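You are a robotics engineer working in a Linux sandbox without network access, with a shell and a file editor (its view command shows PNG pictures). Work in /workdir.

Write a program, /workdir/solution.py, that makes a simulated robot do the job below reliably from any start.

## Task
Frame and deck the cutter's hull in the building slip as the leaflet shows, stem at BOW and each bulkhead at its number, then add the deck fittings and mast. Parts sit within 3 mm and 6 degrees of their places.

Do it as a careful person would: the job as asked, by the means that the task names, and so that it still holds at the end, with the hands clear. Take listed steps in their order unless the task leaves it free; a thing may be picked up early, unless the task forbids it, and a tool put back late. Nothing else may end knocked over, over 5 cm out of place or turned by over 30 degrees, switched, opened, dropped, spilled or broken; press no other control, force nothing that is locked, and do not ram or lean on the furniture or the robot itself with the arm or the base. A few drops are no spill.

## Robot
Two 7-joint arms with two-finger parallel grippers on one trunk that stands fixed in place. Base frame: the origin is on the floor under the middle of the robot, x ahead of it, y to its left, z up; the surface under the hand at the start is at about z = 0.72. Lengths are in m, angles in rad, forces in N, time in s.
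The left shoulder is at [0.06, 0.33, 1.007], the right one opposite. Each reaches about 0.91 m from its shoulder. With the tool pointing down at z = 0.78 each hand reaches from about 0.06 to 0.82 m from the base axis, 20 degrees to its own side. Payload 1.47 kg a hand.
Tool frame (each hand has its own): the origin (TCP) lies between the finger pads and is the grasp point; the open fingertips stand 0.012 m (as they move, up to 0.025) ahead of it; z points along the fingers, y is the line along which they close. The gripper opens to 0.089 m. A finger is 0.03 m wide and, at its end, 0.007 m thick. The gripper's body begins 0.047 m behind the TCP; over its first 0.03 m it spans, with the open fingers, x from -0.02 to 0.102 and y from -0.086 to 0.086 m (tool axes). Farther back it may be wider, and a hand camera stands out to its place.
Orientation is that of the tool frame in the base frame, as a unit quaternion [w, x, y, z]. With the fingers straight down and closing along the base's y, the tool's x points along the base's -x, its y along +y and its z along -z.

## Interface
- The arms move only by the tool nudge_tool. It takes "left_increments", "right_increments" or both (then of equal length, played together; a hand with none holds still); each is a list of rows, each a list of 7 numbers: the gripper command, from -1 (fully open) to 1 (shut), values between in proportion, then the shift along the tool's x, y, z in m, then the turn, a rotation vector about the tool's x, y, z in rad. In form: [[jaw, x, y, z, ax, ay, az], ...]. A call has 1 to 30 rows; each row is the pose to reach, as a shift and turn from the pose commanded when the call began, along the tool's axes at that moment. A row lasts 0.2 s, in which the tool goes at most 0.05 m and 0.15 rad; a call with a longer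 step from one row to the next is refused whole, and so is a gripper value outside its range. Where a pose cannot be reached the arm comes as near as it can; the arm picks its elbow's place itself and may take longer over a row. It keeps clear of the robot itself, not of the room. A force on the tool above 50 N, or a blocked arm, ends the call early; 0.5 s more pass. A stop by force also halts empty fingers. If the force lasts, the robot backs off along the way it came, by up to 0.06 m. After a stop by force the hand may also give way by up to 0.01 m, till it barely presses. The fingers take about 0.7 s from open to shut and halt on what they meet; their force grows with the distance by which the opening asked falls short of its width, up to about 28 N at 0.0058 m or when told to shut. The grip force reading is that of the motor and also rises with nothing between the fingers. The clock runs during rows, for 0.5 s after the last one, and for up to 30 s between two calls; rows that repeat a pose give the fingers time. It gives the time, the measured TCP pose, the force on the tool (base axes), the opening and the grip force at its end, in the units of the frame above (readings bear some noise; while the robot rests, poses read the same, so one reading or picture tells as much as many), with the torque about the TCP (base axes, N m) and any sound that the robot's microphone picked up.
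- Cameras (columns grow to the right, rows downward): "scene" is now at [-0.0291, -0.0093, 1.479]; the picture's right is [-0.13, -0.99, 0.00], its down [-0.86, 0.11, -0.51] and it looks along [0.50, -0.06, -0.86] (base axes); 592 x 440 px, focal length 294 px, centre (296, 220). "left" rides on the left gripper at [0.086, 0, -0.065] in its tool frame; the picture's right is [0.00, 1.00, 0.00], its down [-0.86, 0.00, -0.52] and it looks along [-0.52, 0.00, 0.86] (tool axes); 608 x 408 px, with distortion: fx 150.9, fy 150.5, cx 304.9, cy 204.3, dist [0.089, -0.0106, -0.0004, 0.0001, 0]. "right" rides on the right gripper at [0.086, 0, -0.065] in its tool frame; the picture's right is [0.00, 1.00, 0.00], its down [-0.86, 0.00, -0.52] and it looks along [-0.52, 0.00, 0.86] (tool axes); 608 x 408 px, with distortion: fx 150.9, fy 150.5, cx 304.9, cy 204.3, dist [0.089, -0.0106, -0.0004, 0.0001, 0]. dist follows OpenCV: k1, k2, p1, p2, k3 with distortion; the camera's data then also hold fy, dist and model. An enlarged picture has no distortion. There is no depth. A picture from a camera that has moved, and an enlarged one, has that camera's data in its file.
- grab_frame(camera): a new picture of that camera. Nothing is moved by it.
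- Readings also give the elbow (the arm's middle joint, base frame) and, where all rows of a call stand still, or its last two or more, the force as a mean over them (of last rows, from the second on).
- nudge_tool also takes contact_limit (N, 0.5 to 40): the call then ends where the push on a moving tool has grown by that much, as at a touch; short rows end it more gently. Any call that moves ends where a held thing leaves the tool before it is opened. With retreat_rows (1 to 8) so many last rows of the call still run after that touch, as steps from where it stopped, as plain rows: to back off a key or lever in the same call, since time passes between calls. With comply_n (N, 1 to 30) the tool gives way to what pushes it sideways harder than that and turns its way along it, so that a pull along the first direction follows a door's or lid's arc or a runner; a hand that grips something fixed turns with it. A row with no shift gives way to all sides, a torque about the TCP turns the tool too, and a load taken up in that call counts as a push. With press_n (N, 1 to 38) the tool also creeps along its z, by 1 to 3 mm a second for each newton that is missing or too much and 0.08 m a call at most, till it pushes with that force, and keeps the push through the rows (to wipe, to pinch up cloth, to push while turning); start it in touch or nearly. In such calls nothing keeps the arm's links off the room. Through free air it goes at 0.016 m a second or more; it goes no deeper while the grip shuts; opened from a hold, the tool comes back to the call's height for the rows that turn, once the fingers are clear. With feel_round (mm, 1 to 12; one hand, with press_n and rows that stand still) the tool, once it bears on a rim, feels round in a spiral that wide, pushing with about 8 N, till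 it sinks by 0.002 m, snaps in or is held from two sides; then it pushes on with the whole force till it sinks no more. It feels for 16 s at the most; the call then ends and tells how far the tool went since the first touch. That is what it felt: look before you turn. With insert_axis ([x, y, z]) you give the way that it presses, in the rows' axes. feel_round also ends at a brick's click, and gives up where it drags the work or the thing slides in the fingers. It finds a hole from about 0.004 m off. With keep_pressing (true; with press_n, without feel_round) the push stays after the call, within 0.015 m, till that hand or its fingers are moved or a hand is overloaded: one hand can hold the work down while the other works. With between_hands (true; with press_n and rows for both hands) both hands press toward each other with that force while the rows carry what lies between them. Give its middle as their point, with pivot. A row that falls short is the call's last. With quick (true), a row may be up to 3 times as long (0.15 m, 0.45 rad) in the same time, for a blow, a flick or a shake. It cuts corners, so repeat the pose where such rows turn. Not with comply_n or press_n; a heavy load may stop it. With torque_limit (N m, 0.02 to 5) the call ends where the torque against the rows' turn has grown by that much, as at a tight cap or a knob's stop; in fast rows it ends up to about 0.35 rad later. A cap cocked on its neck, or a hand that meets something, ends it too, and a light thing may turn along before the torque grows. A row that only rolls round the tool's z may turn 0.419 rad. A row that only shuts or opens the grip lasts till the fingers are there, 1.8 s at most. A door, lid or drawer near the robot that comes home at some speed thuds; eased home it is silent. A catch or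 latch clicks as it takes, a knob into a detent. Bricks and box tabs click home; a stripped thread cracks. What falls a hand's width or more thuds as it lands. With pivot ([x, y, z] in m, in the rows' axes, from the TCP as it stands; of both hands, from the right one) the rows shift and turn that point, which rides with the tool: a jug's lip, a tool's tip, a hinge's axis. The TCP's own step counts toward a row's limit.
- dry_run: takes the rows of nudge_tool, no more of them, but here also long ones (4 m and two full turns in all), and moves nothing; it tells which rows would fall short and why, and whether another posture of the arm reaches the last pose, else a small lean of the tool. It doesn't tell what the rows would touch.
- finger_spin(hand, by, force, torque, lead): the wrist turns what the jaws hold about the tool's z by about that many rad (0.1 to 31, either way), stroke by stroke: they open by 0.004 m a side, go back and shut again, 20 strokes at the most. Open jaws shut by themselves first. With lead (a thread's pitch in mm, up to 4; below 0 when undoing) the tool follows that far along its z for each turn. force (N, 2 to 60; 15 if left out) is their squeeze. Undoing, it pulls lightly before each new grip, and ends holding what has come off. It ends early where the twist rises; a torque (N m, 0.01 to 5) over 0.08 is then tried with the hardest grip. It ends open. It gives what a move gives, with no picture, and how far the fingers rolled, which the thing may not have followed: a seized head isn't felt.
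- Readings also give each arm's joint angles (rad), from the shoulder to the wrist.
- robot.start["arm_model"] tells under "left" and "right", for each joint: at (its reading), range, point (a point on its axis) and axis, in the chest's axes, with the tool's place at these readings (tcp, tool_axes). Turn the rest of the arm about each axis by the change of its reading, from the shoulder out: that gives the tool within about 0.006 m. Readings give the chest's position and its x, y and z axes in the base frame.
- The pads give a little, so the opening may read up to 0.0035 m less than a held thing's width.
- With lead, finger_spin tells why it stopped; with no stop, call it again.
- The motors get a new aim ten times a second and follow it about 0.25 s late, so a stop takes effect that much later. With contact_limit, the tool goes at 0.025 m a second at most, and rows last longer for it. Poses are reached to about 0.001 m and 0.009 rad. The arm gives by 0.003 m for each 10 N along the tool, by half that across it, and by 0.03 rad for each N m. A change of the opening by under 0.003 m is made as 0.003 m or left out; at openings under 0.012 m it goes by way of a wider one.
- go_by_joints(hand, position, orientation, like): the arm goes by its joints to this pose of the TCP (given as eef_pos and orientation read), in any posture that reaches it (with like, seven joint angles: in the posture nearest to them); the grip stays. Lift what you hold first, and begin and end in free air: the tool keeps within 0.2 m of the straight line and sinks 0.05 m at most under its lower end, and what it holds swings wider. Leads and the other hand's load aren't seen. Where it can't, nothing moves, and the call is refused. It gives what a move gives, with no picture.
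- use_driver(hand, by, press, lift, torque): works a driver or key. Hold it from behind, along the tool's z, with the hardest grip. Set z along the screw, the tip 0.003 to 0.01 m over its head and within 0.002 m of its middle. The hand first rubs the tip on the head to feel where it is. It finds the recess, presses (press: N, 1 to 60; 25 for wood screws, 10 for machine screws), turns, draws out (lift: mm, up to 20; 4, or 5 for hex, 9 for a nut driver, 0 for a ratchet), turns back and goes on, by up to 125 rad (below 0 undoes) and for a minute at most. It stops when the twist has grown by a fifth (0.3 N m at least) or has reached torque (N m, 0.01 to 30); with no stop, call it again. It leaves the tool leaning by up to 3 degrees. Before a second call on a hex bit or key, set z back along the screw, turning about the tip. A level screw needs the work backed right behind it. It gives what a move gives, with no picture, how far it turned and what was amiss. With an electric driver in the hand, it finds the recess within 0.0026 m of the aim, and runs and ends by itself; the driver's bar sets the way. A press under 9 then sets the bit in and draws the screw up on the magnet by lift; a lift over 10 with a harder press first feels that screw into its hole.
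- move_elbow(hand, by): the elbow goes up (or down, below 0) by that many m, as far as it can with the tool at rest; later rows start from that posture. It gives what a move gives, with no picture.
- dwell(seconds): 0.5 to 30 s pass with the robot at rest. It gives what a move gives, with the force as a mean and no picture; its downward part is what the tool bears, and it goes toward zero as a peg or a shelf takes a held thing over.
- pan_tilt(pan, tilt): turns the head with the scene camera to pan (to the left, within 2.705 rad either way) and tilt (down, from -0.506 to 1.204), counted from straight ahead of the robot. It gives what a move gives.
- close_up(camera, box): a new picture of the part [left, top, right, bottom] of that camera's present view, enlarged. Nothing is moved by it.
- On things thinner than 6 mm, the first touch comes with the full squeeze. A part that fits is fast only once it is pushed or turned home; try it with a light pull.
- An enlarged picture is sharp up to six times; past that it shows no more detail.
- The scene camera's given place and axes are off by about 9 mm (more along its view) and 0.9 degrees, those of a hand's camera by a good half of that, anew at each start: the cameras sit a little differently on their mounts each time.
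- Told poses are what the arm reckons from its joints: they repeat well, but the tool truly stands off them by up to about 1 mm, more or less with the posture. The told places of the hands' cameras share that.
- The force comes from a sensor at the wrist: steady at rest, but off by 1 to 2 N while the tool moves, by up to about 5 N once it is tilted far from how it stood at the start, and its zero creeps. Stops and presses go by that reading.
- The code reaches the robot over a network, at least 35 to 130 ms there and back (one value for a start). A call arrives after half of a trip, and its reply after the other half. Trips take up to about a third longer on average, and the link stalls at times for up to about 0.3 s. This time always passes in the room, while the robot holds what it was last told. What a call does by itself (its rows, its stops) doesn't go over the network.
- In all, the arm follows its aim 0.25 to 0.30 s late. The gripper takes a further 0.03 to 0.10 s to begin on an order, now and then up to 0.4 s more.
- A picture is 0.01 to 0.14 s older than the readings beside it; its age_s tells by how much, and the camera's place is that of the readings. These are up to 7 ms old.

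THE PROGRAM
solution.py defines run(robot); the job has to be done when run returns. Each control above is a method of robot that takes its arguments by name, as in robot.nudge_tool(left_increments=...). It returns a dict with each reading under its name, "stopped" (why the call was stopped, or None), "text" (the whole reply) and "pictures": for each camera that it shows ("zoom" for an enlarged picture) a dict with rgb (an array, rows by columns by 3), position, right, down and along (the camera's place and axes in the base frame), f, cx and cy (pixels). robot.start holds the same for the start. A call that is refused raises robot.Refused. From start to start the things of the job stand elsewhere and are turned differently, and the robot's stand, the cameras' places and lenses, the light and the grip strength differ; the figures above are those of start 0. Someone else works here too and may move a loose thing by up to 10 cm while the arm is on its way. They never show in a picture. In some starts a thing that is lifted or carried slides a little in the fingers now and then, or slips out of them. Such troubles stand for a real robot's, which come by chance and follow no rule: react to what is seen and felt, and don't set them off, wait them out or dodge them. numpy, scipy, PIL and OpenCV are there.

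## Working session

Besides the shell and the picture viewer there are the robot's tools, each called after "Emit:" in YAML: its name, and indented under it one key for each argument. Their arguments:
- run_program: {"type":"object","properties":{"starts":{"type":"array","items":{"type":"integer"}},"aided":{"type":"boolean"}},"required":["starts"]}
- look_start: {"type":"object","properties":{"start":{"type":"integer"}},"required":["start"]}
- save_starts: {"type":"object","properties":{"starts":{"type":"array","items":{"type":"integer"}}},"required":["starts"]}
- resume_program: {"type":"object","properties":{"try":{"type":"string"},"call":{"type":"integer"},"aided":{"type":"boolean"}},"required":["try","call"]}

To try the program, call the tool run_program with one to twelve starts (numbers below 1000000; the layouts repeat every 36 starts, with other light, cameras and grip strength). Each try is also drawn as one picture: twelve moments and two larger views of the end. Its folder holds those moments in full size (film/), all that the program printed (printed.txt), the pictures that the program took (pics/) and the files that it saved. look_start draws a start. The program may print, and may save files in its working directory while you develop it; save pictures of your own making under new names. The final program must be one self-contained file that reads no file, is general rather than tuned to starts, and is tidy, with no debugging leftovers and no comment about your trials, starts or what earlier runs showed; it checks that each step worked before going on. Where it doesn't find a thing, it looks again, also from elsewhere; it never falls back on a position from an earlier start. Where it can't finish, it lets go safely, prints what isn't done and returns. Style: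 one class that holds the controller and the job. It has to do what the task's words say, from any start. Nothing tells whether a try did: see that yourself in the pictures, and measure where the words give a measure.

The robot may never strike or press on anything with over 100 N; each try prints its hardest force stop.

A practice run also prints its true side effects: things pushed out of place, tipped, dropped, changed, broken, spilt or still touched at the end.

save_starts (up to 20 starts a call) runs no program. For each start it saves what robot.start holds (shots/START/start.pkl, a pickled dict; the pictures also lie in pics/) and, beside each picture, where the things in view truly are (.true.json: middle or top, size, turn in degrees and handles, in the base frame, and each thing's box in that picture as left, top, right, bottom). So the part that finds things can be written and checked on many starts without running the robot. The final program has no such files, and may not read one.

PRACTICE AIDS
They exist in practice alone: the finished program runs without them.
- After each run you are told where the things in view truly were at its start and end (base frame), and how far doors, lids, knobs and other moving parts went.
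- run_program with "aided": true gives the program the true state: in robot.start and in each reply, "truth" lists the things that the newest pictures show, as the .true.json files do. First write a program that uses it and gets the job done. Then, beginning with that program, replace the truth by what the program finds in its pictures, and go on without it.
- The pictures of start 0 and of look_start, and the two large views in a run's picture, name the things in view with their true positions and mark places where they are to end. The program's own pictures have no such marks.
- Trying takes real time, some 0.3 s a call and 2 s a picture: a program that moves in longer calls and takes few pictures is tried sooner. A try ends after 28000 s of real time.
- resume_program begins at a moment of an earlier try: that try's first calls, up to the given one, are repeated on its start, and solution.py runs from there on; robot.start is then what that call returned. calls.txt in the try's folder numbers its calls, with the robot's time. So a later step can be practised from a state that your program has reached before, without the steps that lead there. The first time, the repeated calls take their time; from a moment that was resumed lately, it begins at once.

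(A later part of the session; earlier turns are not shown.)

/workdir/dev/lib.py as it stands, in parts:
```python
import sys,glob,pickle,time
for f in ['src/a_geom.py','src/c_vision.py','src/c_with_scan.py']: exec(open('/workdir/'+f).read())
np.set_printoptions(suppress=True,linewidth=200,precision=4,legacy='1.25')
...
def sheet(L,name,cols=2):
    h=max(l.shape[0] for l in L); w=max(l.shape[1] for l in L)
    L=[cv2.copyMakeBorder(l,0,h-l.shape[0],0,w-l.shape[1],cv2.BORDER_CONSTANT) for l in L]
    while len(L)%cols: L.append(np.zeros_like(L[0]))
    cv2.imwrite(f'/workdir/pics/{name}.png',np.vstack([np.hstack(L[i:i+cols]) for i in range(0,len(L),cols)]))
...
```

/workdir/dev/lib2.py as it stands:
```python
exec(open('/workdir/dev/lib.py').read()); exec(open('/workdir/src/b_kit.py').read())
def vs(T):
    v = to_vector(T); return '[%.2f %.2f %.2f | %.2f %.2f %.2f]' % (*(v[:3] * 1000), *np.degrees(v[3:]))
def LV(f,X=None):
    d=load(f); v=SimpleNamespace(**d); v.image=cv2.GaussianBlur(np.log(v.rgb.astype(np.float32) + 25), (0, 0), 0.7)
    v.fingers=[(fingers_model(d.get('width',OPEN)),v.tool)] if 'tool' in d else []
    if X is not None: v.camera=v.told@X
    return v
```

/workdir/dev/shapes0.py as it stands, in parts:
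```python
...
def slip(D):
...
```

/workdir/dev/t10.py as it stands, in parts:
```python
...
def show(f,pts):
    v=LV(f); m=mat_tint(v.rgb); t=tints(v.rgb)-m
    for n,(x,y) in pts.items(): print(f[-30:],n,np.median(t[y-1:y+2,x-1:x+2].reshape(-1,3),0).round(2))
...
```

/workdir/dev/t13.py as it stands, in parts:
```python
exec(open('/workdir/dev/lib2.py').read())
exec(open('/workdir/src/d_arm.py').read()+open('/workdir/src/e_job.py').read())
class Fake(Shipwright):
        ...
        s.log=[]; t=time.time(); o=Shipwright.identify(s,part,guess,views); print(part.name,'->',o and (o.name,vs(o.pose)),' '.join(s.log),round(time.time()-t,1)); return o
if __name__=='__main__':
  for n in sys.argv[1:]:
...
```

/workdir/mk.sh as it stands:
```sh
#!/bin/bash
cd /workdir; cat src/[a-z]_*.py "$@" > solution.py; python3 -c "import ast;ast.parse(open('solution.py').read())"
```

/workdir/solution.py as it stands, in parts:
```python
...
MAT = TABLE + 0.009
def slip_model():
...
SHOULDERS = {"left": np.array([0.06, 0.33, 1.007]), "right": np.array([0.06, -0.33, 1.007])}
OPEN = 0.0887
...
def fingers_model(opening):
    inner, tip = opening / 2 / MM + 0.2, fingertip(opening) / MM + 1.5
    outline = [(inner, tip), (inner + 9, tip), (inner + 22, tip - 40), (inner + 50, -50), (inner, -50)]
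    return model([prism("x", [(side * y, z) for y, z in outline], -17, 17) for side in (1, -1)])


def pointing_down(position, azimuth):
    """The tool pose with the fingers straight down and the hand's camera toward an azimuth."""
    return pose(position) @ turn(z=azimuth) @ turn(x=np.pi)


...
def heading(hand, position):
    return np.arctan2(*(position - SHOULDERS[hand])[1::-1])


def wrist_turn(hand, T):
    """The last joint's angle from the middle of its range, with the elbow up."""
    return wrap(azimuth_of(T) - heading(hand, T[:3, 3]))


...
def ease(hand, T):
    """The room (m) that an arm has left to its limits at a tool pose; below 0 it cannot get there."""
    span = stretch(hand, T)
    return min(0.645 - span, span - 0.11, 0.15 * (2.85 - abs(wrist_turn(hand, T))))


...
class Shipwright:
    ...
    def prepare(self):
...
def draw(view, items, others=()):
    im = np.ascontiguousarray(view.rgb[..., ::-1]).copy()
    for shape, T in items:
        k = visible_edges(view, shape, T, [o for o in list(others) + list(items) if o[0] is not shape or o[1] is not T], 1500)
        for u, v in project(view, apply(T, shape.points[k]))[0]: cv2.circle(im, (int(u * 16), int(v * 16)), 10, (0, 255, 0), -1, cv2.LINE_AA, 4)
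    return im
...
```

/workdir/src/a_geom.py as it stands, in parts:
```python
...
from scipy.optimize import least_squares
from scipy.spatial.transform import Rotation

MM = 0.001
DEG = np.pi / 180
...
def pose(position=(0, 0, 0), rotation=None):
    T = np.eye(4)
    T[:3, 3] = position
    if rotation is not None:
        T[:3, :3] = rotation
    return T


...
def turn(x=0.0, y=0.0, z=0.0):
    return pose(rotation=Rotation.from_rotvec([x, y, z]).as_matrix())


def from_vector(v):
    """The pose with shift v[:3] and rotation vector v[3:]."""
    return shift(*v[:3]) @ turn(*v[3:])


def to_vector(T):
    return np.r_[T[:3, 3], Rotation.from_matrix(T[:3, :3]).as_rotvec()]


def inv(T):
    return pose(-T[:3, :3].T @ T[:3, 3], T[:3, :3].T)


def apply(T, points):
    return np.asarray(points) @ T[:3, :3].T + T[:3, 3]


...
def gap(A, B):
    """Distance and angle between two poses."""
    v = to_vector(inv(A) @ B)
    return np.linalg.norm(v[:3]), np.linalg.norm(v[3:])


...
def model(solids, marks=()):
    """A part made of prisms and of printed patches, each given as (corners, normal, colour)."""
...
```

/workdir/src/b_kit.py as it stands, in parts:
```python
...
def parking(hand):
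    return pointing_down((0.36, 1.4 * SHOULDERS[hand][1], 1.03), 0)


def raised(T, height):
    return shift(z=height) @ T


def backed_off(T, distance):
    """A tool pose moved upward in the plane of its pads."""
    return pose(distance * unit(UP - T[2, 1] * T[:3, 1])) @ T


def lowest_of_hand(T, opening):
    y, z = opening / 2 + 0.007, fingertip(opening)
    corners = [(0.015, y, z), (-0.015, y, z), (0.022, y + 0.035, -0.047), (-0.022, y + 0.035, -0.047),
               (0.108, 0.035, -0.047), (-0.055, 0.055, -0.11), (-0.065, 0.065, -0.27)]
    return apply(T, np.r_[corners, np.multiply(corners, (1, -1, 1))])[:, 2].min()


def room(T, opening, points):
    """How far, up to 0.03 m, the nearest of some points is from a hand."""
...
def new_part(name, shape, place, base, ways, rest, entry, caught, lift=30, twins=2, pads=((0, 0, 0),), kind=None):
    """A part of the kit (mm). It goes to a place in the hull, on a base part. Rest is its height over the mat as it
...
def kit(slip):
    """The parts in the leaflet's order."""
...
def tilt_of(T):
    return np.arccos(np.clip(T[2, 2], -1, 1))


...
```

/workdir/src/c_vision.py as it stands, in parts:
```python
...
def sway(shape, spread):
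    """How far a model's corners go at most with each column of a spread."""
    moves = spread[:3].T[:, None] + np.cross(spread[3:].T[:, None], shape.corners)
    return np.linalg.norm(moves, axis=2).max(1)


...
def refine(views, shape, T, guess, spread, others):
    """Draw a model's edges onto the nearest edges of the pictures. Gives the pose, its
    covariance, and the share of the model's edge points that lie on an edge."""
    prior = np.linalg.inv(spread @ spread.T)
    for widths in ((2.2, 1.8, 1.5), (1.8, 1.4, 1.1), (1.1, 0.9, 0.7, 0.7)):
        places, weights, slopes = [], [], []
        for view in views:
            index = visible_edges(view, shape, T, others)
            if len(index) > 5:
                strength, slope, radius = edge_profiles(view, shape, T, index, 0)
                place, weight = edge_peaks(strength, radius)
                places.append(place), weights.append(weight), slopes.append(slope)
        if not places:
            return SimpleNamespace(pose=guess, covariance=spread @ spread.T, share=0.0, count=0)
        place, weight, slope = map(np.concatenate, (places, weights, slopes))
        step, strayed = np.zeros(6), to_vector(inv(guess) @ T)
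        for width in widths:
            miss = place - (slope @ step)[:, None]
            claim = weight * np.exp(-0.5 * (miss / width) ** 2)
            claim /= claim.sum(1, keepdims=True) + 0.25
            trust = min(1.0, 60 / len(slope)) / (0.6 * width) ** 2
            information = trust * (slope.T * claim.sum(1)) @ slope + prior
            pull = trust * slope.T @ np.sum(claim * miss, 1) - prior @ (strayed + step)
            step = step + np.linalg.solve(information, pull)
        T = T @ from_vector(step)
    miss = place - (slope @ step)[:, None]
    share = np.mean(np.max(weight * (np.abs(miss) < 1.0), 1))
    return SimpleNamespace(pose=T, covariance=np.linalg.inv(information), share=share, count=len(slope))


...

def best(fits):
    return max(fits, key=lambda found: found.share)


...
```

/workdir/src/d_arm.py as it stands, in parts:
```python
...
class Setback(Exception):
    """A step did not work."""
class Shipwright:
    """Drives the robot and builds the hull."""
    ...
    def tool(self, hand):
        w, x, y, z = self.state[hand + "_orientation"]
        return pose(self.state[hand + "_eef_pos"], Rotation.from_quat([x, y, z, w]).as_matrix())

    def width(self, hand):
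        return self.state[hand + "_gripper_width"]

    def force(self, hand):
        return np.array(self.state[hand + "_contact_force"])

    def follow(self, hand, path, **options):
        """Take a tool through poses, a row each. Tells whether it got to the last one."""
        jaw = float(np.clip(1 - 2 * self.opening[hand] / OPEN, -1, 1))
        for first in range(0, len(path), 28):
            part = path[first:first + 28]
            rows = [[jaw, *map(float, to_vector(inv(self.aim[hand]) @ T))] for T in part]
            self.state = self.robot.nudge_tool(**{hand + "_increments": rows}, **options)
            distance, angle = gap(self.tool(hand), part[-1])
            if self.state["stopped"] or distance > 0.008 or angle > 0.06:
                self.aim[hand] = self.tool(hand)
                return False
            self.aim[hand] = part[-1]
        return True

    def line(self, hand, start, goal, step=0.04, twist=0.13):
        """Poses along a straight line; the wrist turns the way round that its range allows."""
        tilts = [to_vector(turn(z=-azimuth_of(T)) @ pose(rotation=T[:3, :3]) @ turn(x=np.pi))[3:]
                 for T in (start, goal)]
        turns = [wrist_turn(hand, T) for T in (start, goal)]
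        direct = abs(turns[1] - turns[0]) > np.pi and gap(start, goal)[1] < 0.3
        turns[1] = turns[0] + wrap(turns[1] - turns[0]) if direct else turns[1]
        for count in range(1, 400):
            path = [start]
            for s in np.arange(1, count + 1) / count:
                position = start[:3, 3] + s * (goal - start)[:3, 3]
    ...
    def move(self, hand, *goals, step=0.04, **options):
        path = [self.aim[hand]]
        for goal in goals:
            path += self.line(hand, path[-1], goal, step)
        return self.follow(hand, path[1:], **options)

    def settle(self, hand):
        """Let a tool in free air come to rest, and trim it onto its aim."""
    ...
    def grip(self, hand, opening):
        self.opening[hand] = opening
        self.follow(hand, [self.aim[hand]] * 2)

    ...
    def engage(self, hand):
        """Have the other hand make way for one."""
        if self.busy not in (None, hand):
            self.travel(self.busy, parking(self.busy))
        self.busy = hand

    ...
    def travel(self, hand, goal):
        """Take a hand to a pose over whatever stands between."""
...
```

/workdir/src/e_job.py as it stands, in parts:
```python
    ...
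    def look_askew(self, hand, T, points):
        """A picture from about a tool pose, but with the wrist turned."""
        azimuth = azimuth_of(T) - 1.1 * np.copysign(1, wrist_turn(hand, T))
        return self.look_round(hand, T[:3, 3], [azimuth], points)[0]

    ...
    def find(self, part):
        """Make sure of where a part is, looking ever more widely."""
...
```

```bash
cd /workdir; python3 - <<'E'
s=open('src/c_vision.py').read()
s=s.replace('''            return SimpleNamespace(pose=guess, covariance=spread @ spread.T, share=0.0, count=0)''','''            return SimpleNamespace(pose=guess, covariance=spread @ spread.T, share=0.0, worst=0.0, count=0)''')
s=s.replace('''    share = np.mean(np.max(weight * (np.abs(miss) < 1.0), 1))
    return SimpleNamespace(pose=T, covariance=np.linalg.inv(information), share=share, count=len(slope))
''','''    hits = np.max(weight * (np.abs(miss) < 1.0), 1)
    each = np.split(hits, np.cumsum([len(rows) for rows in slopes])[:-1])
    worst = min((np.mean(rows) for rows in each if len(rows) > 30), default=np.mean(hits))
    return SimpleNamespace(pose=T, covariance=np.linalg.inv(information), share=np.mean(hits), worst=worst,
                           count=len(hits))
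''')
s=s.replace('''    """Draw a model's edges onto the nearest edges of the pictures. Gives the pose, its
    covariance, and the share of the model's edge points that lie on an edge."""''','''    """Draw a model's edges onto the nearest edges of the pictures. Gives the pose, its covariance,
    and the share of the model's edge points that lie on an edge, in all views and in the worst."""''')
s=s.replace('''def best(fits):''','''def loosely(shape, distance):
    """The doubt of a pose that may be off by a distance (mm) at any end of a model."""
    return np.r_[[distance] * 3, np.minimum(distance * MM / sway(shape, np.eye(6))[3:] / DEG, 1.5 * distance)]


def best(fits):''')
open('src/c_vision.py','w').write(s)
s=open('src/d_arm.py').read()
s=s.replace('''            distance, angle = gap(self.tool(hand), part[-1])
            if self.state["stopped"] or distance > 0.008 or angle > 0.06:
                self.aim[hand] = self.tool(hand)
                return False
            self.aim[hand] = part[-1]
        return True
''','''            distance, angle = gap(self.tool(hand), part[-1])
            there = not self.state["stopped"] and distance < 0.008 and angle < 0.06
            self.aim[hand] = part[-1] if there else self.tool(hand)
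            self.watch_load()
            if not there:
                return False
        return True

    def watch_load(self):
        """Keep track of the part in the hand."""
        if self.load:
            load = self.load
            load.part.pose = self.tool(load.hand) @ load.held
            if self.width(load.hand) < load.width - 0.0025:
                self.load = None
                raise Setback(f"the {load.part.name} slipped from the fingers")
''')
open('src/d_arm.py','w').write(s)
E
cat > src/f_plan.py <<'E'

    # ------------------------------------------------------------ planning

    def berth(self, part, place, final=False):
        """Where a part is to be let go: a place in the hull, reckoned from the part that it goes onto."""
        return SimpleNamespace(base=part.base, origin=part.base.pose, place=inv(part.base.place) @ place,
                               entry=part.entry, caught=part.caught, final=final, cost=0.0)

    def homes(self, part):
        twins = part.twins if part.kind in ("fitting", "mast") else part.twins[:1]
        return [self.berth(part, part.place @ twin, True) for twin in twins]

    def stopovers(self, part):
        """Places from which a part can be taken anew and brought home."""
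        home = self.homes(part)[0]
        home = (home.origin @ home.place)[:3, 3]
        if part.kind == "frame":
            berths = [self.berth(part, other.place) for other in self.parts if other.kind == "frame" and not other.done]
        elif part.kind == "fitting":
            berths = []
            for spot in self.free_spots(0.05):
                for yaw in np.arange(0, 360, 30) * DEG:
                    for tilt in (0, 18, -18):
                        T = turn(z=yaw) @ turn(y=tilt * DEG)
                        T[:3, 3] = (*spot, MAT - apply(T, part.shape.corners)[:, 2].min())
                        berths.append(SimpleNamespace(base=None, origin=T, place=np.eye(4), entry=0.015, caught=0.008,
                                                      final=False, cost=abs(tilt) / 10))
        else:
            return []
        return [berth for berth in berths
                if any(all(ease(hand, pointing_down(raised(pose(spot), 0.05)[:3, 3], heading(hand, spot))) > least
                           for spot, least in ((home, -0.04), ((berth.origin @ berth.place)[:3, 3], 0.01)))
                       for hand in SHOULDERS)]

    def free_spots(self, radius):
        """A few clear spots on the mat, well apart."""
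        taken = np.vstack([self.cloud()[::10], *self.racks.values()])[:, :2]
        grid = np.mgrid[-0.3:0.36:0.02, -0.17:0.12:0.02, 0:1].reshape(3, -1).T
        grid = apply(self.slip.pose, grid)[:, :2]
        clear = KDTree(taken).query(grid)[0]
        spots = []
        for k in np.argsort(-clear):
            if clear[k] > radius * 0.7 and all(np.linalg.norm(grid[k] - spot) > 0.1 for spot in spots):
                spots.append(grid[k])
        return spots[:6]

    def strain(self, hand, T, rise):
        """What it costs an arm to hold its tool at a pose and up to a height over it."""
        lean = np.pi - tilt_of(T)
        slack = min(ease(hand, T), ease(hand, raised(T, rise)))
        if slack < 0:
            return np.inf
        return lean + 2 * lean ** 2 + 50 * max(0, 0.04 - slack) + 0.1 * abs(wrist_turn(hand, T))

    def crowding(self, T, opening, cloud, racks):
        """What it costs that things stand near a hand at a pose."""
        cloud = cloud[np.linalg.norm(cloud - T[:3, 3], axis=1) < 0.25]
        free = min(room(T, opening, cloud), room(backed_off(T, 0.03), opening, cloud))
        if free < 0.0003:
            return np.inf
        return 500 * max(0, 0.004 - free) + 300 * max(0, 0.003 - room(T, opening, racks))

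    def options(self, part, berths):
        """Hands, holds and berths with which a part can be moved, the easiest first."""
        cloud = self.cloud(part)
        racks = np.vstack([np.zeros((1, 3))] + [points for name, points in self.racks.items() if name != part.name])
        goals = np.array([berth.origin @ berth.place for berth in berths])
        queue = []
        for hold in part.holds:
            pick = part.pose @ hold.pose
            if pick[2, 2] > -0.4 or lowest_of_hand(pick, hold.opening) < MAT + 0.001:
                continue
            puts = [(berth, T) for berth, T in zip(berths, goals @ hold.pose)
                    if T[2, 2] < -0.4 and lowest_of_hand(T, hold.opening) > MAT + 0.001]
            crowding = self.crowding(pick, hold.opening, cloud, racks) if puts else np.inf
            for hand in SHOULDERS:
                cost = hold.cost + crowding + self.strain(hand, pick, part.lift) + 0.2 * (hand != self.busy)
                cost += sum(2.0 if other is hold else 0.7 * (other.family == hold.family) for other in part.setbacks)
                for berth, T in puts if cost < np.inf else []:
                    total = cost + berth.cost + self.strain(hand, T, berth.entry + 0.01)
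                    queue.append((total, len(queue), hand, hold, berth, T))
        heapq.heapify(queue)
        while queue and queue[0][0] < np.inf:
            cost, number, hand, hold, berth, T = heapq.heappop(queue)
            if T is None:
                yield hand, hold, berth
            else:
                cost += self.crowding(T, hold.opening, cloud, racks)
                heapq.heappush(queue, (cost, number, hand, hold, berth, None))

    def plan(self, part):
        """How to bring a part home or, failing that, a step nearer to it."""
        for berths in (self.homes, self.stopovers):
            berths = berths(part)
            for hand, hold, berth in islice(self.options(part, berths) if berths else [], 15):
                self.engage(hand)
                if all(self.can_reach(hand, T @ hold.pose) for T in (part.pose, berth.origin @ berth.place)):
                    return hand, hold, berth
        raise Setback(f"there is no way to take the {part.name}")
E
cat > src/g_hand.py <<'E'

    # ------------------------------------------------------------ handling

    def around(self, shape, T, tool, reach=0.11):
        """Corners of a part, drawn in to within a reach of a tool pose."""
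        return np.clip(apply(T, shape.corners), tool[:3, 3] - reach, tool[:3, 3] + reach)

    def look_twice(self, hand, over, points):
        """Two pictures with open fingers: askew, and then from a tool pose."""
        self.opening[hand] = OPEN
        views = [self.look_askew(hand, over, points)]
        self.travel(hand, over)
        return views + [self.picture(hand, points)]

    def take(self, part, hand, hold):
        pick = part.pose @ hold.pose
        views = self.look_twice(hand, backed_off(pick, 0.05), self.around(part.shape, part.pose, pick))
        found = self.refit(part, views, loosely(part.shape, 2))
        part.sure = False
        if found.worst < 0.55:
            raise Setback(f"the {part.name} is not where it was")
        part.pose = found.pose
        pick = part.pose @ hold.pose
        self.opening[hand] = hold.opening
        self.move(hand, backed_off(pick, 0.035))
        self.settle(hand)
        if self.creep(hand, pick, 6, 0.004) > 0.003:
            raise Setback(f"the fingers met something on their way to the {part.name}")
        self.grip(hand, 0)
        if not max(0.003, hold.width - 0.004) < self.width(hand) < hold.width + 0.003:
            self.grip(hand, hold.opening)
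            raise Setback(f"the fingers did not close on the {part.name}")
        slide = to_vector(inv(self.tool(hand)) @ pick) * (1, 0, 1, 0, 1, 0)
        self.load = SimpleNamespace(part=part, hand=hand, hold=hold, width=self.width(hand),
                                    held=from_vector(slide) @ inv(hold.pose))
        self.creep(hand, raised(self.aim[hand], part.lift), 12, 0.005)

    def sight_base(self, berth, views, distance=1.0):
        """Where the part that a berth is on stands in some views."""
        doubt = loosely(berth.base.shape, distance)
        return self.refit(berth.base, views, doubt, berth.origin)

    def line_up(self, hand, berth):
        """Hover over a berth, and see where it is and how the part sits in the fingers.
        Gives the tool pose at which the part is home."""
        load, origin = self.load, berth.origin
        for _ in range(4):
            goal = origin @ berth.place
            T = goal @ inv(load.held)
            self.travel(hand, raised(T, berth.entry + 0.008))
            points = [self.around(load.part.shape, P, T) for P in (load.part.pose, goal)]
            view = self.picture(hand, np.vstack(points), 0.012)
            found = self.refit(load.part, [view], (1, 0.3, 1, 0.5, 1.5, 1.5), view.tool @ load.held, pivot=inv(load.held))
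            load.held, load.part.pose = inv(view.tool) @ found.pose, found.pose
            if berth.base:
                origin = self.sight_base(berth, [view]).pose
            before, T = T, origin @ berth.place @ inv(load.held)
            if gap(before, T)[0] < 0.003 and gap(before, T)[1] < 2 * DEG:
                break
        return T

    def put(self, hand, berth):
        part = self.load.part
        for x, y in ((0, 0), (0, 0), (0, 1), (0, -1), (1, 0), (-1, 0)):
            T = self.line_up(hand, berth)
            T = pose(self.slip.pose[:3, :3] @ (x * MM, y * MM, 0)) @ T
            self.move(hand, raised(T, berth.entry))
            self.settle(hand)
            left = self.creep(hand, raised(T, 0.0007), 4)
            if left < berth.caught:
                return self.release()
            self.move(hand, raised(self.aim[hand], berth.entry + 0.008 - left), step=0.005)
        raise Setback(f"the {part.name} does not go in")

    def release(self):
        load, self.load = self.load, None
        self.grip(load.hand, load.hold.opening)
        self.move(load.hand, backed_off(self.aim[load.hand], 0.05), step=0.008)

    def check(self, part, hand, berth):
        """See whether a part that was let go sits in its berth."""
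        goal = berth.origin @ berth.place
        views = self.look_twice(hand, self.aim[hand], self.around(part.shape, goal, self.aim[hand], 0.2))
        seen = self.sight_base(berth, views).pose @ berth.place
        found = self.refit(part, views, loosely(part.shape, 1.5), seen)
        distance, angle = gap(seen, found.pose)
        part.pose, part.sure = goal @ inv(seen) @ found.pose, found.worst > 0.5
        return part.sure and distance < 0.002 and angle < 3.5 * DEG

    def install(self, part):
        for _ in range(5):
            hold = None
            try:
                if not part.sure:
                    self.find(part)
                hand, hold, berth = self.plan(part)
                self.take(part, hand, hold)
                self.put(hand, berth)
                part.done = bool(berth.base) and self.check(part, hand, berth) and berth.final
                if part.done:
                    return
            except Setback as setback:
                print(f"{setback}.")
                part.setbacks += [hold] if hold else []
                if self.load:
                    raise
                if self.busy:
                    self.move(self.busy, backed_off(self.aim[self.busy], 0.05), step=0.008)
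        raise Setback(f"the {part.name} could not be fitted")

    def build(self):
        self.prepare()
        for part in self.parts:
            self.install(part)
        for hand in SHOULDERS:
            self.travel(hand, parking(hand))


def run(robot):
    Shipwright(robot).build()
E
sed -i '1s/.*/import heapq\nfrom itertools import islice\nfrom types import SimpleNamespace/' src/a_geom.py
sed -i 's/^from scipy.spatial.transform import Rotation/from scipy.spatial import KDTree\nfrom scipy.spatial.transform import Rotation/' src/a_geom.py
cat > dev/log.py <<'E'


# ---- development wrapper: logs and pictures
import pickle, time, traceback, sys
np.set_printoptions(suppress=True, linewidth=200, precision=4, legacy='1.25')
def vs(T):
    v = to_vector(T); return '[%.2f %.2f %.2f | %.2f %.2f %.2f]' % (*(v[:3] * 1000), *np.degrees(v[3:]))
LOG = open('log.txt', 'w')
class Spy:
    """counts calls"""
    def __init__(s, robot): s._r = robot; s.n = 0; s.start = robot.start; s.Refused = robot.Refused; s.truth = None
    def __getattr__(s, name):
        f = getattr(s._r, name)
        def g(**k):
            s.n += 1; r = f(**k)
            if r.get('truth'): s.truth = r['truth']
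            return r
        return g
class Logged(Shipwright):
    npic = 0
    def say(s, *a): print('%4d %6.1f' % (s.robot.n, s.state['time']), *a, file=LOG, flush=True)
    def follow(s, hand, path, **o):
        try:
            ok = Shipwright.follow(s, hand, path, **o)
        finally:
            st = s.state
            if st['stopped']: s.say('   STOP', hand, st['stopped'], 'F', s.force(hand), 'w', s.width(hand))
            if 'sound' in st['text'] or 'thud' in st['text']: s.say('   TEXT', [l for l in st['text'].split('\n') if 'sound' in l or 'thud' in l])
        if not ok and not s.state['stopped']: s.say('   SHORT', hand, vs(inv(path[-1]) @ s.tool(hand)), vs(path[-1]))
        return ok
    def picture(s, hand, points, margin=0.006):
        v = Shipwright.picture(s, hand, points, margin); s.npic += 1; v.n = s.npic; v.hand = hand; v.width = s.width(hand); v.items = []
        d = {k: x for k, x in vars(v).items() if k not in ('image', 'fingers', 'maps', 'items')}
        d['rgb'] = cv2.imencode('.jpg', v.rgb, [1, 97, cv2.IMWRITE_JPEG_SAMPLING_FACTOR, cv2.IMWRITE_JPEG_SAMPLING_FACTOR_444])[1]
        d['poses'] = {p.name: p.pose for p in [s.slip, *s.parts]}; d['mat'] = s.mat.get(hand)
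        pickle.dump(d, open('v%03d.pkl' % v.n, 'wb'))
        return v
    quiet = False
    def refit(s, part, views, doubt, guess=None, **more):
        g = part.pose if guess is None else guess
        f = Shipwright.refit(s, part, views, doubt, guess, **more)
        if not s.quiet:
            s.say('   fit', part.name, 'v%s' % [v.n for v in views], 'd', vs(inv(g) @ f.pose), 'sh %.2f/%.2f n %d' % (f.share, f.worst, f.count), 'sd', ' '.join('%.2f' % x for x in np.sqrt(np.diag(f.covariance)) / ([MM] * 3 + [DEG] * 3)))
            pickle.dump((part.name, [v.n for v in views], g, f.pose, doubt, more), FITS); FITS.flush()
        return f
    def hush(s, f, *a):
        q, s.quiet = s.quiet, True
        try: return f(s, *a)
        finally: s.quiet = q
    def calibrate(s, hand): s.hush(Shipwright.calibrate, hand); s.say('calibrated', hand, vs(s.correction[hand]), vs(s.slip.pose))
    def identify(s, part, guess, views):
        o = s.hush(Shipwright.identify, part, guess, views); s.say('identify', part.name, '->', o and (o.name, vs(o.pose)) or vs(guess)); return o
    def make_out(s, part, hand, views):
        f = s.hush(Shipwright.make_out, part, hand, views); s.say('make_out', part.name, 'v%s' % [v.n for v in views], vs(f.pose), 'tilt %.0f sh %.2f/%.2f' % (np.degrees(tilt_of(f.pose)), f.share, f.worst))
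        pickle.dump((part.name, [v.n for v in views], f.pose, f.pose, None, {}), FITS); FITS.flush(); return f
    def can_reach(s, hand, goal):
        r = Shipwright.can_reach(s, hand, goal)
        if not r: s.say('   cannot reach', hand, vs(goal), 'ease %.3f' % ease(hand, goal))
        return r
    def plan(s, part):
        t = time.process_time(); r = Shipwright.plan(s, part); hand, hold, berth = r
        s.say('PLAN', part.name, hand, 'hold', vs(hold.pose), 'final', berth.final, 'leans %.0f %.0f' % tuple(180 - np.degrees(tilt_of(T @ hold.pose)) for T in (part.pose, berth.origin @ berth.place)), 'cpu %.1f' % (time.process_time() - t)); return r
    def creep(s, hand, goal, limit, step=0.002):
        r = Shipwright.creep(s, hand, goal, limit, step); s.say('   creep left %.2f' % (r * 1000), 'F', s.force(hand), 'w %.1f' % (s.width(hand) * 1000)); return r
    def check(s, part, hand, berth):
        r = Shipwright.check(s, part, hand, berth); s.say('CHECK', part.name, r, vs(inv(berth.origin @ berth.place) @ part.pose)); return r
    def install(s, part):
        s.say('=====', part.name); s.dump(); Shipwright.install(s, part)
    def dump(s):
        keys = ('pose', 'sure', 'done')
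        pickle.dump(dict(parts={p.name: {k: getattr(p, k) for k in keys} for p in [s.slip, *s.parts]}, **{k: getattr(s, k) for k in ('aim', 'opening', 'correction', 'mat', 'busy', 'racks')}), open('state%04d.pkl' % s.robot.n, 'wb'))
    def restore(s, file):
        d = pickle.load(open(file, 'rb'))
        for p in [s.slip, *s.parts]: vars(p).update(d['parts'][p.name])
        del d['parts']; vars(s).update(d)
FITS = open('fits.pkl', 'wb')
_print = print
def run(robot):
    global print
    w = Logged(Spy(robot))
    def print(*a, **k):
        if 'file' in k: return _print(*a, **k)
        _print(*a); w.say('!!', *a)
    try: main(w)
    except Exception: print(traceback.format_exc()[-700:])
    _print('calls', w.robot.n, 'time', w.state['time'], 'cpu', round(time.process_time()))
def main(w): w.build()
E
cat > dev/show.py <<'E'
# show.py rundir cols n1 n2 ... : views with the fits made on them
exec(open('/workdir/dev/lib2.py').read())
def view_of(d,n):
    x=load(f'{d}/v{int(n):03d}.pkl'); x['rgb']=cv2.imdecode(x['rgb'],1); v=SimpleNamespace(**x)
    v.image=cv2.GaussianBlur(np.log(v.rgb.astype(np.float32) + 25), (0, 0), 0.7); v.fingers=[(fingers_model(v.width),v.tool)]; return v
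def fits_of(d):
    f=open(d+'/fits.pkl','rb'); L=[]
    while True:
        try: L.append(pickle.load(f))
        except EOFError: return L
SL=new_part("slip", slip_model(), (0, 0, 0), None, [], rest=16, entry=0, caught=0, twins=1); P={p.name:p for p in [SL,*kit(SL)]}
if __name__=='__main__':
    d=glob.glob('/workdir/runs/'+sys.argv[1])[0]; F=fits_of(d); L=[]
    for n in sys.argv[3:]:
        raw=n.startswith('r'); n=int(n.lstrip('r')); v=view_of(d,n)
        last={f[0]:f[3] for f in F if n in f[1]} if not raw else {}
        im=draw(v,[(P[k].shape,T) for k,T in last.items()],[(P[k].shape,T) for k,T in v.poses.items() if T is not None and k not in last])
        cv2.putText(im,str(n),(4,16),0,.55,(0,255,255),1); L.append(im)
    sheet(L,'m',int(sys.argv[2]))
E
./mk.sh dev/log.py; wc -l solution.py
```

```text
1455 solution.py
```

Emit:
run_program:
  starts: [0,15,8,29]
  aided: true

```text
start 0: the program ran to its end; ended at 1638 s after 1040 calls; force stops 0; side effects: none; picture: runs/014_start0/film.png
truly, at the start (base frame, m): false keel middle [0.548, -0.105, 0.77], turned -90.0 degrees; bulkhead middle [0.388, 0.245, 0.756], turned 0.0 degrees; bulkhead middle [0.524, 0.245, 0.756], turned 0.0 degrees; bulkhead middle [0.286, 0.245, 0.756], turned 0.0 degrees; bulkhead middle [0.456, 0.245, 0.756], turned 0.0 degrees; bulkhead middle [0.558, 0.245, 0.756], turned 0.0 degrees; bulkhead middle [0.354, 0.245, 0.756], turned 0.0 degrees; bulkhead middle [0.49, 0.245, 0.756], turned 0.0 degrees; bulkhead middle [0.32, 0.245, 0.756], turned 0.0 degrees; bulkhead middle [0.422, 0.245, 0.756], turned 0.0 degrees; transom middle [0.515, 0.143, 0.756], turned -90.0 degrees; deck stringer middle [0.358, -0.032, 0.742], turned -90.0 degrees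; deck stringer middle [0.32, -0.032, 0.742], turned -90.0 degrees; aft deck middle [0.307, -0.303, 0.743], turned -90.0 degrees; fore deck middle [0.462, -0.462, 0.743], turned 0.0 degrees; skylight middle [0.227, 0.038, 0.736], turned 18.0 degrees
truly, at the end (base frame, m): false keel middle [0.45, -0.105, 0.786], turned -90.0 degrees; bulkhead middle [0.45, -0.252, 0.788], turned -90.0 degrees; bulkhead middle [0.524, 0.245, 0.756], turned 0.0 degrees; bulkhead middle [0.286, 0.245, 0.756], turned 0.0 degrees; bulkhead middle [0.456, 0.245, 0.756], turned 0.0 degrees; bulkhead middle [0.558, 0.245, 0.756], turned 0.0 degrees; bulkhead middle [0.354, 0.245, 0.756], turned 0.0 degrees; bulkhead middle [0.49, 0.245, 0.756], turned 0.0 degrees; bulkhead middle [0.32, 0.245, 0.756], turned 0.0 degrees; bulkhead middle [0.422, 0.245, 0.756], turned 0.0 degrees; transom middle [0.515, 0.143, 0.756], turned -90.0 degrees; deck stringer middle [0.358, -0.032, 0.742], turned -90.0 degrees; deck stringer middle [0.32, -0.032, 0.742], turned -90.0 degrees; aft deck middle [0.307, -0.303, 0.743], turned -90.0 degrees; fore deck middle [0.462, -0.462, 0.743], turned 0.0 degrees; skylight middle [0.227, 0.038, 0.736], turned 18.0 degrees
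the fingers did not close on the keel.
the bulkhead 2 is not where it was.
the bulkhead 2 was not found.
the bulkhead 2 was not found.
the bulkhead 2 was not found.
the bulkhead 2 was not found.
Traceback (most recent call last):
  File "solution.py", line 1452, in run
    try: main(w)
         ~~~~^^^
  File "solution.py", line 1455, in main
    def main(w): w.build()
                 ~~~~~~~^^
  File "solution.py", line 1362, in build
    self.install(part)
    ~~~~~~~~~~~~^^^^^^
  File "solution.py", line 1436, in install
    s.say('=====', part.name); s.dump(); Shipwright.install(s, part)
                                         ~~~~~~~~~~~~~~~~~~^^^^^^^^^
  File "solution.py", line 1357, in install
    raise Setback(f"the {part.name} could not be fitted")
<run_path>.Setback: the bulkhead 2 could not be fitted

calls 1040 time 1638.4 cpu 226

start 15: the program ran to its end; ended at 469 s after 283 calls; force stops 0; side effects: cutter bulkhead2 is still touched; picture: runs/014_start15/film.png
truly, at the start (base frame, m): false keel middle [0.748, -0.155, 0.77], turned -90.0 degrees; bulkhead middle [0.588, 0.195, 0.756], turned 0.0 degrees; bulkhead middle [0.724, 0.195, 0.756], turned 0.0 degrees; bulkhead middle [0.486, 0.195, 0.756], turned 0.0 degrees; bulkhead middle [0.656, 0.195, 0.756], turned 0.0 degrees; bulkhead middle [0.758, 0.195, 0.756], turned 0.0 degrees; bulkhead middle [0.554, 0.195, 0.756], turned 0.0 degrees; bulkhead middle [0.69, 0.195, 0.756], turned 0.0 degrees; bulkhead middle [0.52, 0.195, 0.756], turned 0.0 degrees; bulkhead middle [0.622, 0.195, 0.756], turned 0.0 degrees; transom middle [0.715, 0.093, 0.756], turned -90.0 degrees; deck stringer middle [0.558, -0.082, 0.742], turned -90.0 degrees; deck stringer middle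 [0.52, -0.082, 0.742], turned -90.0 degrees; aft deck middle [0.507, -0.353, 0.743], turned -90.0 degrees; fore deck middle [0.662, -0.512, 0.743], turned 0.0 degrees; skylight middle [0.467, 0.091, 0.74], turned -105.0 degrees
truly, at the end (base frame, m): false keel middle [0.65, -0.155, 0.786], turned -90.0 degrees; bulkhead middle [0.65, -0.302, 0.788], turned -90.0 degrees; bulkhead middle [0.651, 0.028, 0.857], turned -90.0 degrees; bulkhead middle [0.486, 0.195, 0.756], turned 0.0 degrees; bulkhead middle [0.656, 0.195, 0.756], turned 0.0 degrees; bulkhead middle [0.758, 0.195, 0.756], turned 0.0 degrees; bulkhead middle [0.554, 0.195, 0.756], turned 0.0 degrees; bulkhead middle [0.69, 0.195, 0.756], turned 0.0 degrees; bulkhead middle [0.52, 0.195, 0.756], turned 0.0 degrees; bulkhead middle [0.622, 0.195, 0.756], turned 0.0 degrees; transom middle [0.715, 0.093, 0.756], turned -90.0 degrees; deck stringer middle [0.558, -0.082, 0.742], turned -90.0 degrees; deck stringer middle [0.52, -0.082, 0.742], turned -90.0 degrees; aft deck middle [0.507, -0.353, 0.743], turned -90.0 degrees; fore deck middle [0.662, -0.512, 0.743], turned 0.0 degrees; skylight middle [0.467, 0.091, 0.74], turned -105.0 degrees
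the bulkhead 2 does not go in.
st recent call last):
  File "solution.py", line 1452, in run
    try: main(w)
         ~~~~^^^
  File "solution.py", line 1455, in main
    def main(w): w.build()
                 ~~~~~~~^^
  File "solution.py", line 1362, in build
    self.install(part)
    ~~~~~~~~~~~~^^^^^^
  File "solution.py", line 1436, in install
    s.say('=====', part.name); s.dump(); Shipwright.install(s, part)
                                         ~~~~~~~~~~~~~~~~~~^^^^^^^^^
  File "solution.py", line 1346, in install
    self.put(hand, berth)
    ~~~~~~~~^^^^^^^^^^^^^
  File "solution.py", line 1321, in put
    raise Setback(f"the {part.name} does not go in")
<run_path>.Setback: the bulkhead 2 does not go in

calls 283 time 468.5 cpu 77

start 8: the program ran to its end; ended at 359 s after 227 calls; force stops 0; side effects: cutter keel is still touched; picture: runs/014_start8/film.png
truly, at the start (base frame, m): false keel middle [0.598, -0.155, 0.77], turned -90.0 degrees; bulkhead middle [0.438, 0.195, 0.756], turned 0.0 degrees; bulkhead middle [0.574, 0.195, 0.756], turned 0.0 degrees; bulkhead middle [0.336, 0.195, 0.756], turned 0.0 degrees; bulkhead middle [0.506, 0.195, 0.756], turned 0.0 degrees; bulkhead middle [0.608, 0.195, 0.756], turned 0.0 degrees; bulkhead middle [0.404, 0.195, 0.756], turned 0.0 degrees; bulkhead middle [0.54, 0.195, 0.756], turned 0.0 degrees; bulkhead middle [0.37, 0.195, 0.756], turned 0.0 degrees; bulkhead middle [0.472, 0.195, 0.756], turned 0.0 degrees; transom middle [0.565, 0.093, 0.756], turned -90.0 degrees; deck stringer middle [0.408, -0.082, 0.742], turned -90.0 degrees; deck stringer middle [0.37, -0.082, 0.742], turned -90.0 degrees; aft deck middle [0.357, -0.353, 0.743], turned -90.0 degrees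; fore deck middle [0.512, -0.512, 0.743], turned 0.0 degrees; skylight middle [0.278, 0.132, 0.736], turned -22.0 degrees
truly, at the end (base frame, m): false keel middle [0.5, -0.151, 0.807], turned -90.0 degrees; bulkhead middle [0.438, 0.195, 0.756], turned 0.0 degrees; bulkhead middle [0.574, 0.195, 0.756], turned 0.0 degrees; bulkhead middle [0.336, 0.195, 0.756], turned 0.0 degrees; bulkhead middle [0.506, 0.195, 0.756], turned 0.0 degrees; bulkhead middle [0.608, 0.195, 0.756], turned 0.0 degrees; bulkhead middle [0.404, 0.195, 0.756], turned 0.0 degrees; bulkhead middle [0.54, 0.195, 0.756], turned 0.0 degrees; bulkhead middle [0.37, 0.195, 0.756], turned 0.0 degrees; bulkhead middle [0.472, 0.195, 0.756], turned 0.0 degrees; transom middle [0.565, 0.093, 0.756], turned -90.0 degrees; deck stringer middle [0.408, -0.082, 0.742], turned -90.0 degrees; deck stringer middle [0.37, -0.082, 0.742], turned -90.0 degrees; aft deck middle [0.357, -0.353, 0.743], turned -90.0 degrees; fore deck middle [0.512, -0.512, 0.743], turned 0.0 degrees; skylight middle [0.278, 0.132, 0.736], turned -21.0 degrees
the keel does not go in.
ck (most recent call last):
  File "solution.py", line 1452, in run
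    try: main(w)
         ~~~~^^^
  File "solution.py", line 1455, in main
    def main(w): w.build()
                 ~~~~~~~^^
  File "solution.py", line 1362, in build
    self.install(part)
    ~~~~~~~~~~~~^^^^^^
  File "solution.py", line 1436, in install
    s.say('=====', part.name); s.dump(); Shipwright.install(s, part)
                                         ~~~~~~~~~~~~~~~~~~^^^^^^^^^
  File "solution.py", line 1346, in install
    self.put(hand, berth)
    ~~~~~~~~^^^^^^^^^^^^^
  File "solution.py", line 1321, in put
    raise Setback(f"the {part.name} does not go in")
<run_path>.Setback: the keel does not go in

calls 227 time 358.9 cpu 76

start 29: the program ran to its end; ended at 453 s after 279 calls; force stops 0; side effects: none; picture: runs/014_start29/film.png
truly, at the start (base frame, m): false keel middle [0.598, -0.255, 0.77], turned -90.0 degrees; bulkhead middle [0.438, 0.095, 0.756], turned 0.0 degrees; bulkhead middle [0.574, 0.095, 0.756], turned 0.0 degrees; bulkhead middle [0.336, 0.095, 0.756], turned 0.0 degrees; bulkhead middle [0.506, 0.095, 0.756], turned 0.0 degrees; bulkhead middle [0.608, 0.095, 0.756], turned 0.0 degrees; bulkhead middle [0.404, 0.095, 0.756], turned 0.0 degrees; bulkhead middle [0.54, 0.095, 0.756], turned 0.0 degrees; bulkhead middle [0.37, 0.095, 0.756], turned 0.0 degrees; bulkhead middle [0.472, 0.095, 0.756], turned 0.0 degrees; transom middle [0.565, -0.007, 0.756], turned -90.0 degrees; deck stringer middle [0.408, -0.182, 0.742], turned -90.0 degrees; deck stringer middle [0.37, -0.182, 0.742], turned -90.0 degrees; aft deck middle [0.357, -0.453, 0.743], turned -90.0 degrees; fore deck middle [0.512, -0.612, 0.743], turned 0.0 degrees; skylight middle [0.333, -0.066, 0.74], turned 21.0 degrees
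truly, at the end (base frame, m): false keel middle [0.5, -0.36, 0.792], turned 90.0 degrees; bulkhead middle [0.438, 0.095, 0.756], turned 0.0 degrees; bulkhead middle [0.574, 0.095, 0.756], turned 0.0 degrees; bulkhead middle [0.336, 0.095, 0.756], turned 0.0 degrees; bulkhead middle [0.506, 0.095, 0.756], turned 0.0 degrees; bulkhead middle [0.608, 0.095, 0.756], turned 0.0 degrees; bulkhead middle [0.404, 0.095, 0.756], turned 0.0 degrees; bulkhead middle [0.54, 0.095, 0.756], turned 0.0 degrees; bulkhead middle [0.37, 0.095, 0.756], turned 0.0 degrees; bulkhead middle [0.472, 0.095, 0.756], turned 0.0 degrees; transom middle [0.565, -0.007, 0.756], turned -90.0 degrees; deck stringer middle [0.408, -0.182, 0.742], turned -90.0 degrees; deck stringer middle [0.37, -0.182, 0.742], turned -90.0 degrees; aft deck middle [0.357, -0.453, 0.743], turned -90.0 degrees; fore deck middle [0.512, -0.612, 0.743], turned 0.0 degrees; skylight middle [0.333, -0.066, 0.74], turned 21.0 degrees
the keel is not where it was.
Traceback (most recent call last):
  File "solution.py", line 1452, in run
    try: main(w)
         ~~~~^^^
  File "solution.py", line 1455, in main
    def main(w): w.build()
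                 ~~~~~~~^^
  File "solution.py", line 1362, in build
    self.install(part)
    ~~~~~~~~~~~~^^^^^^
  File "solution.py", line 1436, in install
    s.say('=====', part.name); s.dump(); Shipwright.install(s, part)
                                         ~~~~~~~~~~~~~~~~~~^^^^^^^^^
  File "solution.py", line 1357, in install
    raise Setback(f"the {part.name} could not be fitted")
<run_path>.Setback: the keel could not be fitted

calls 279 time 452.5 cpu 84
```

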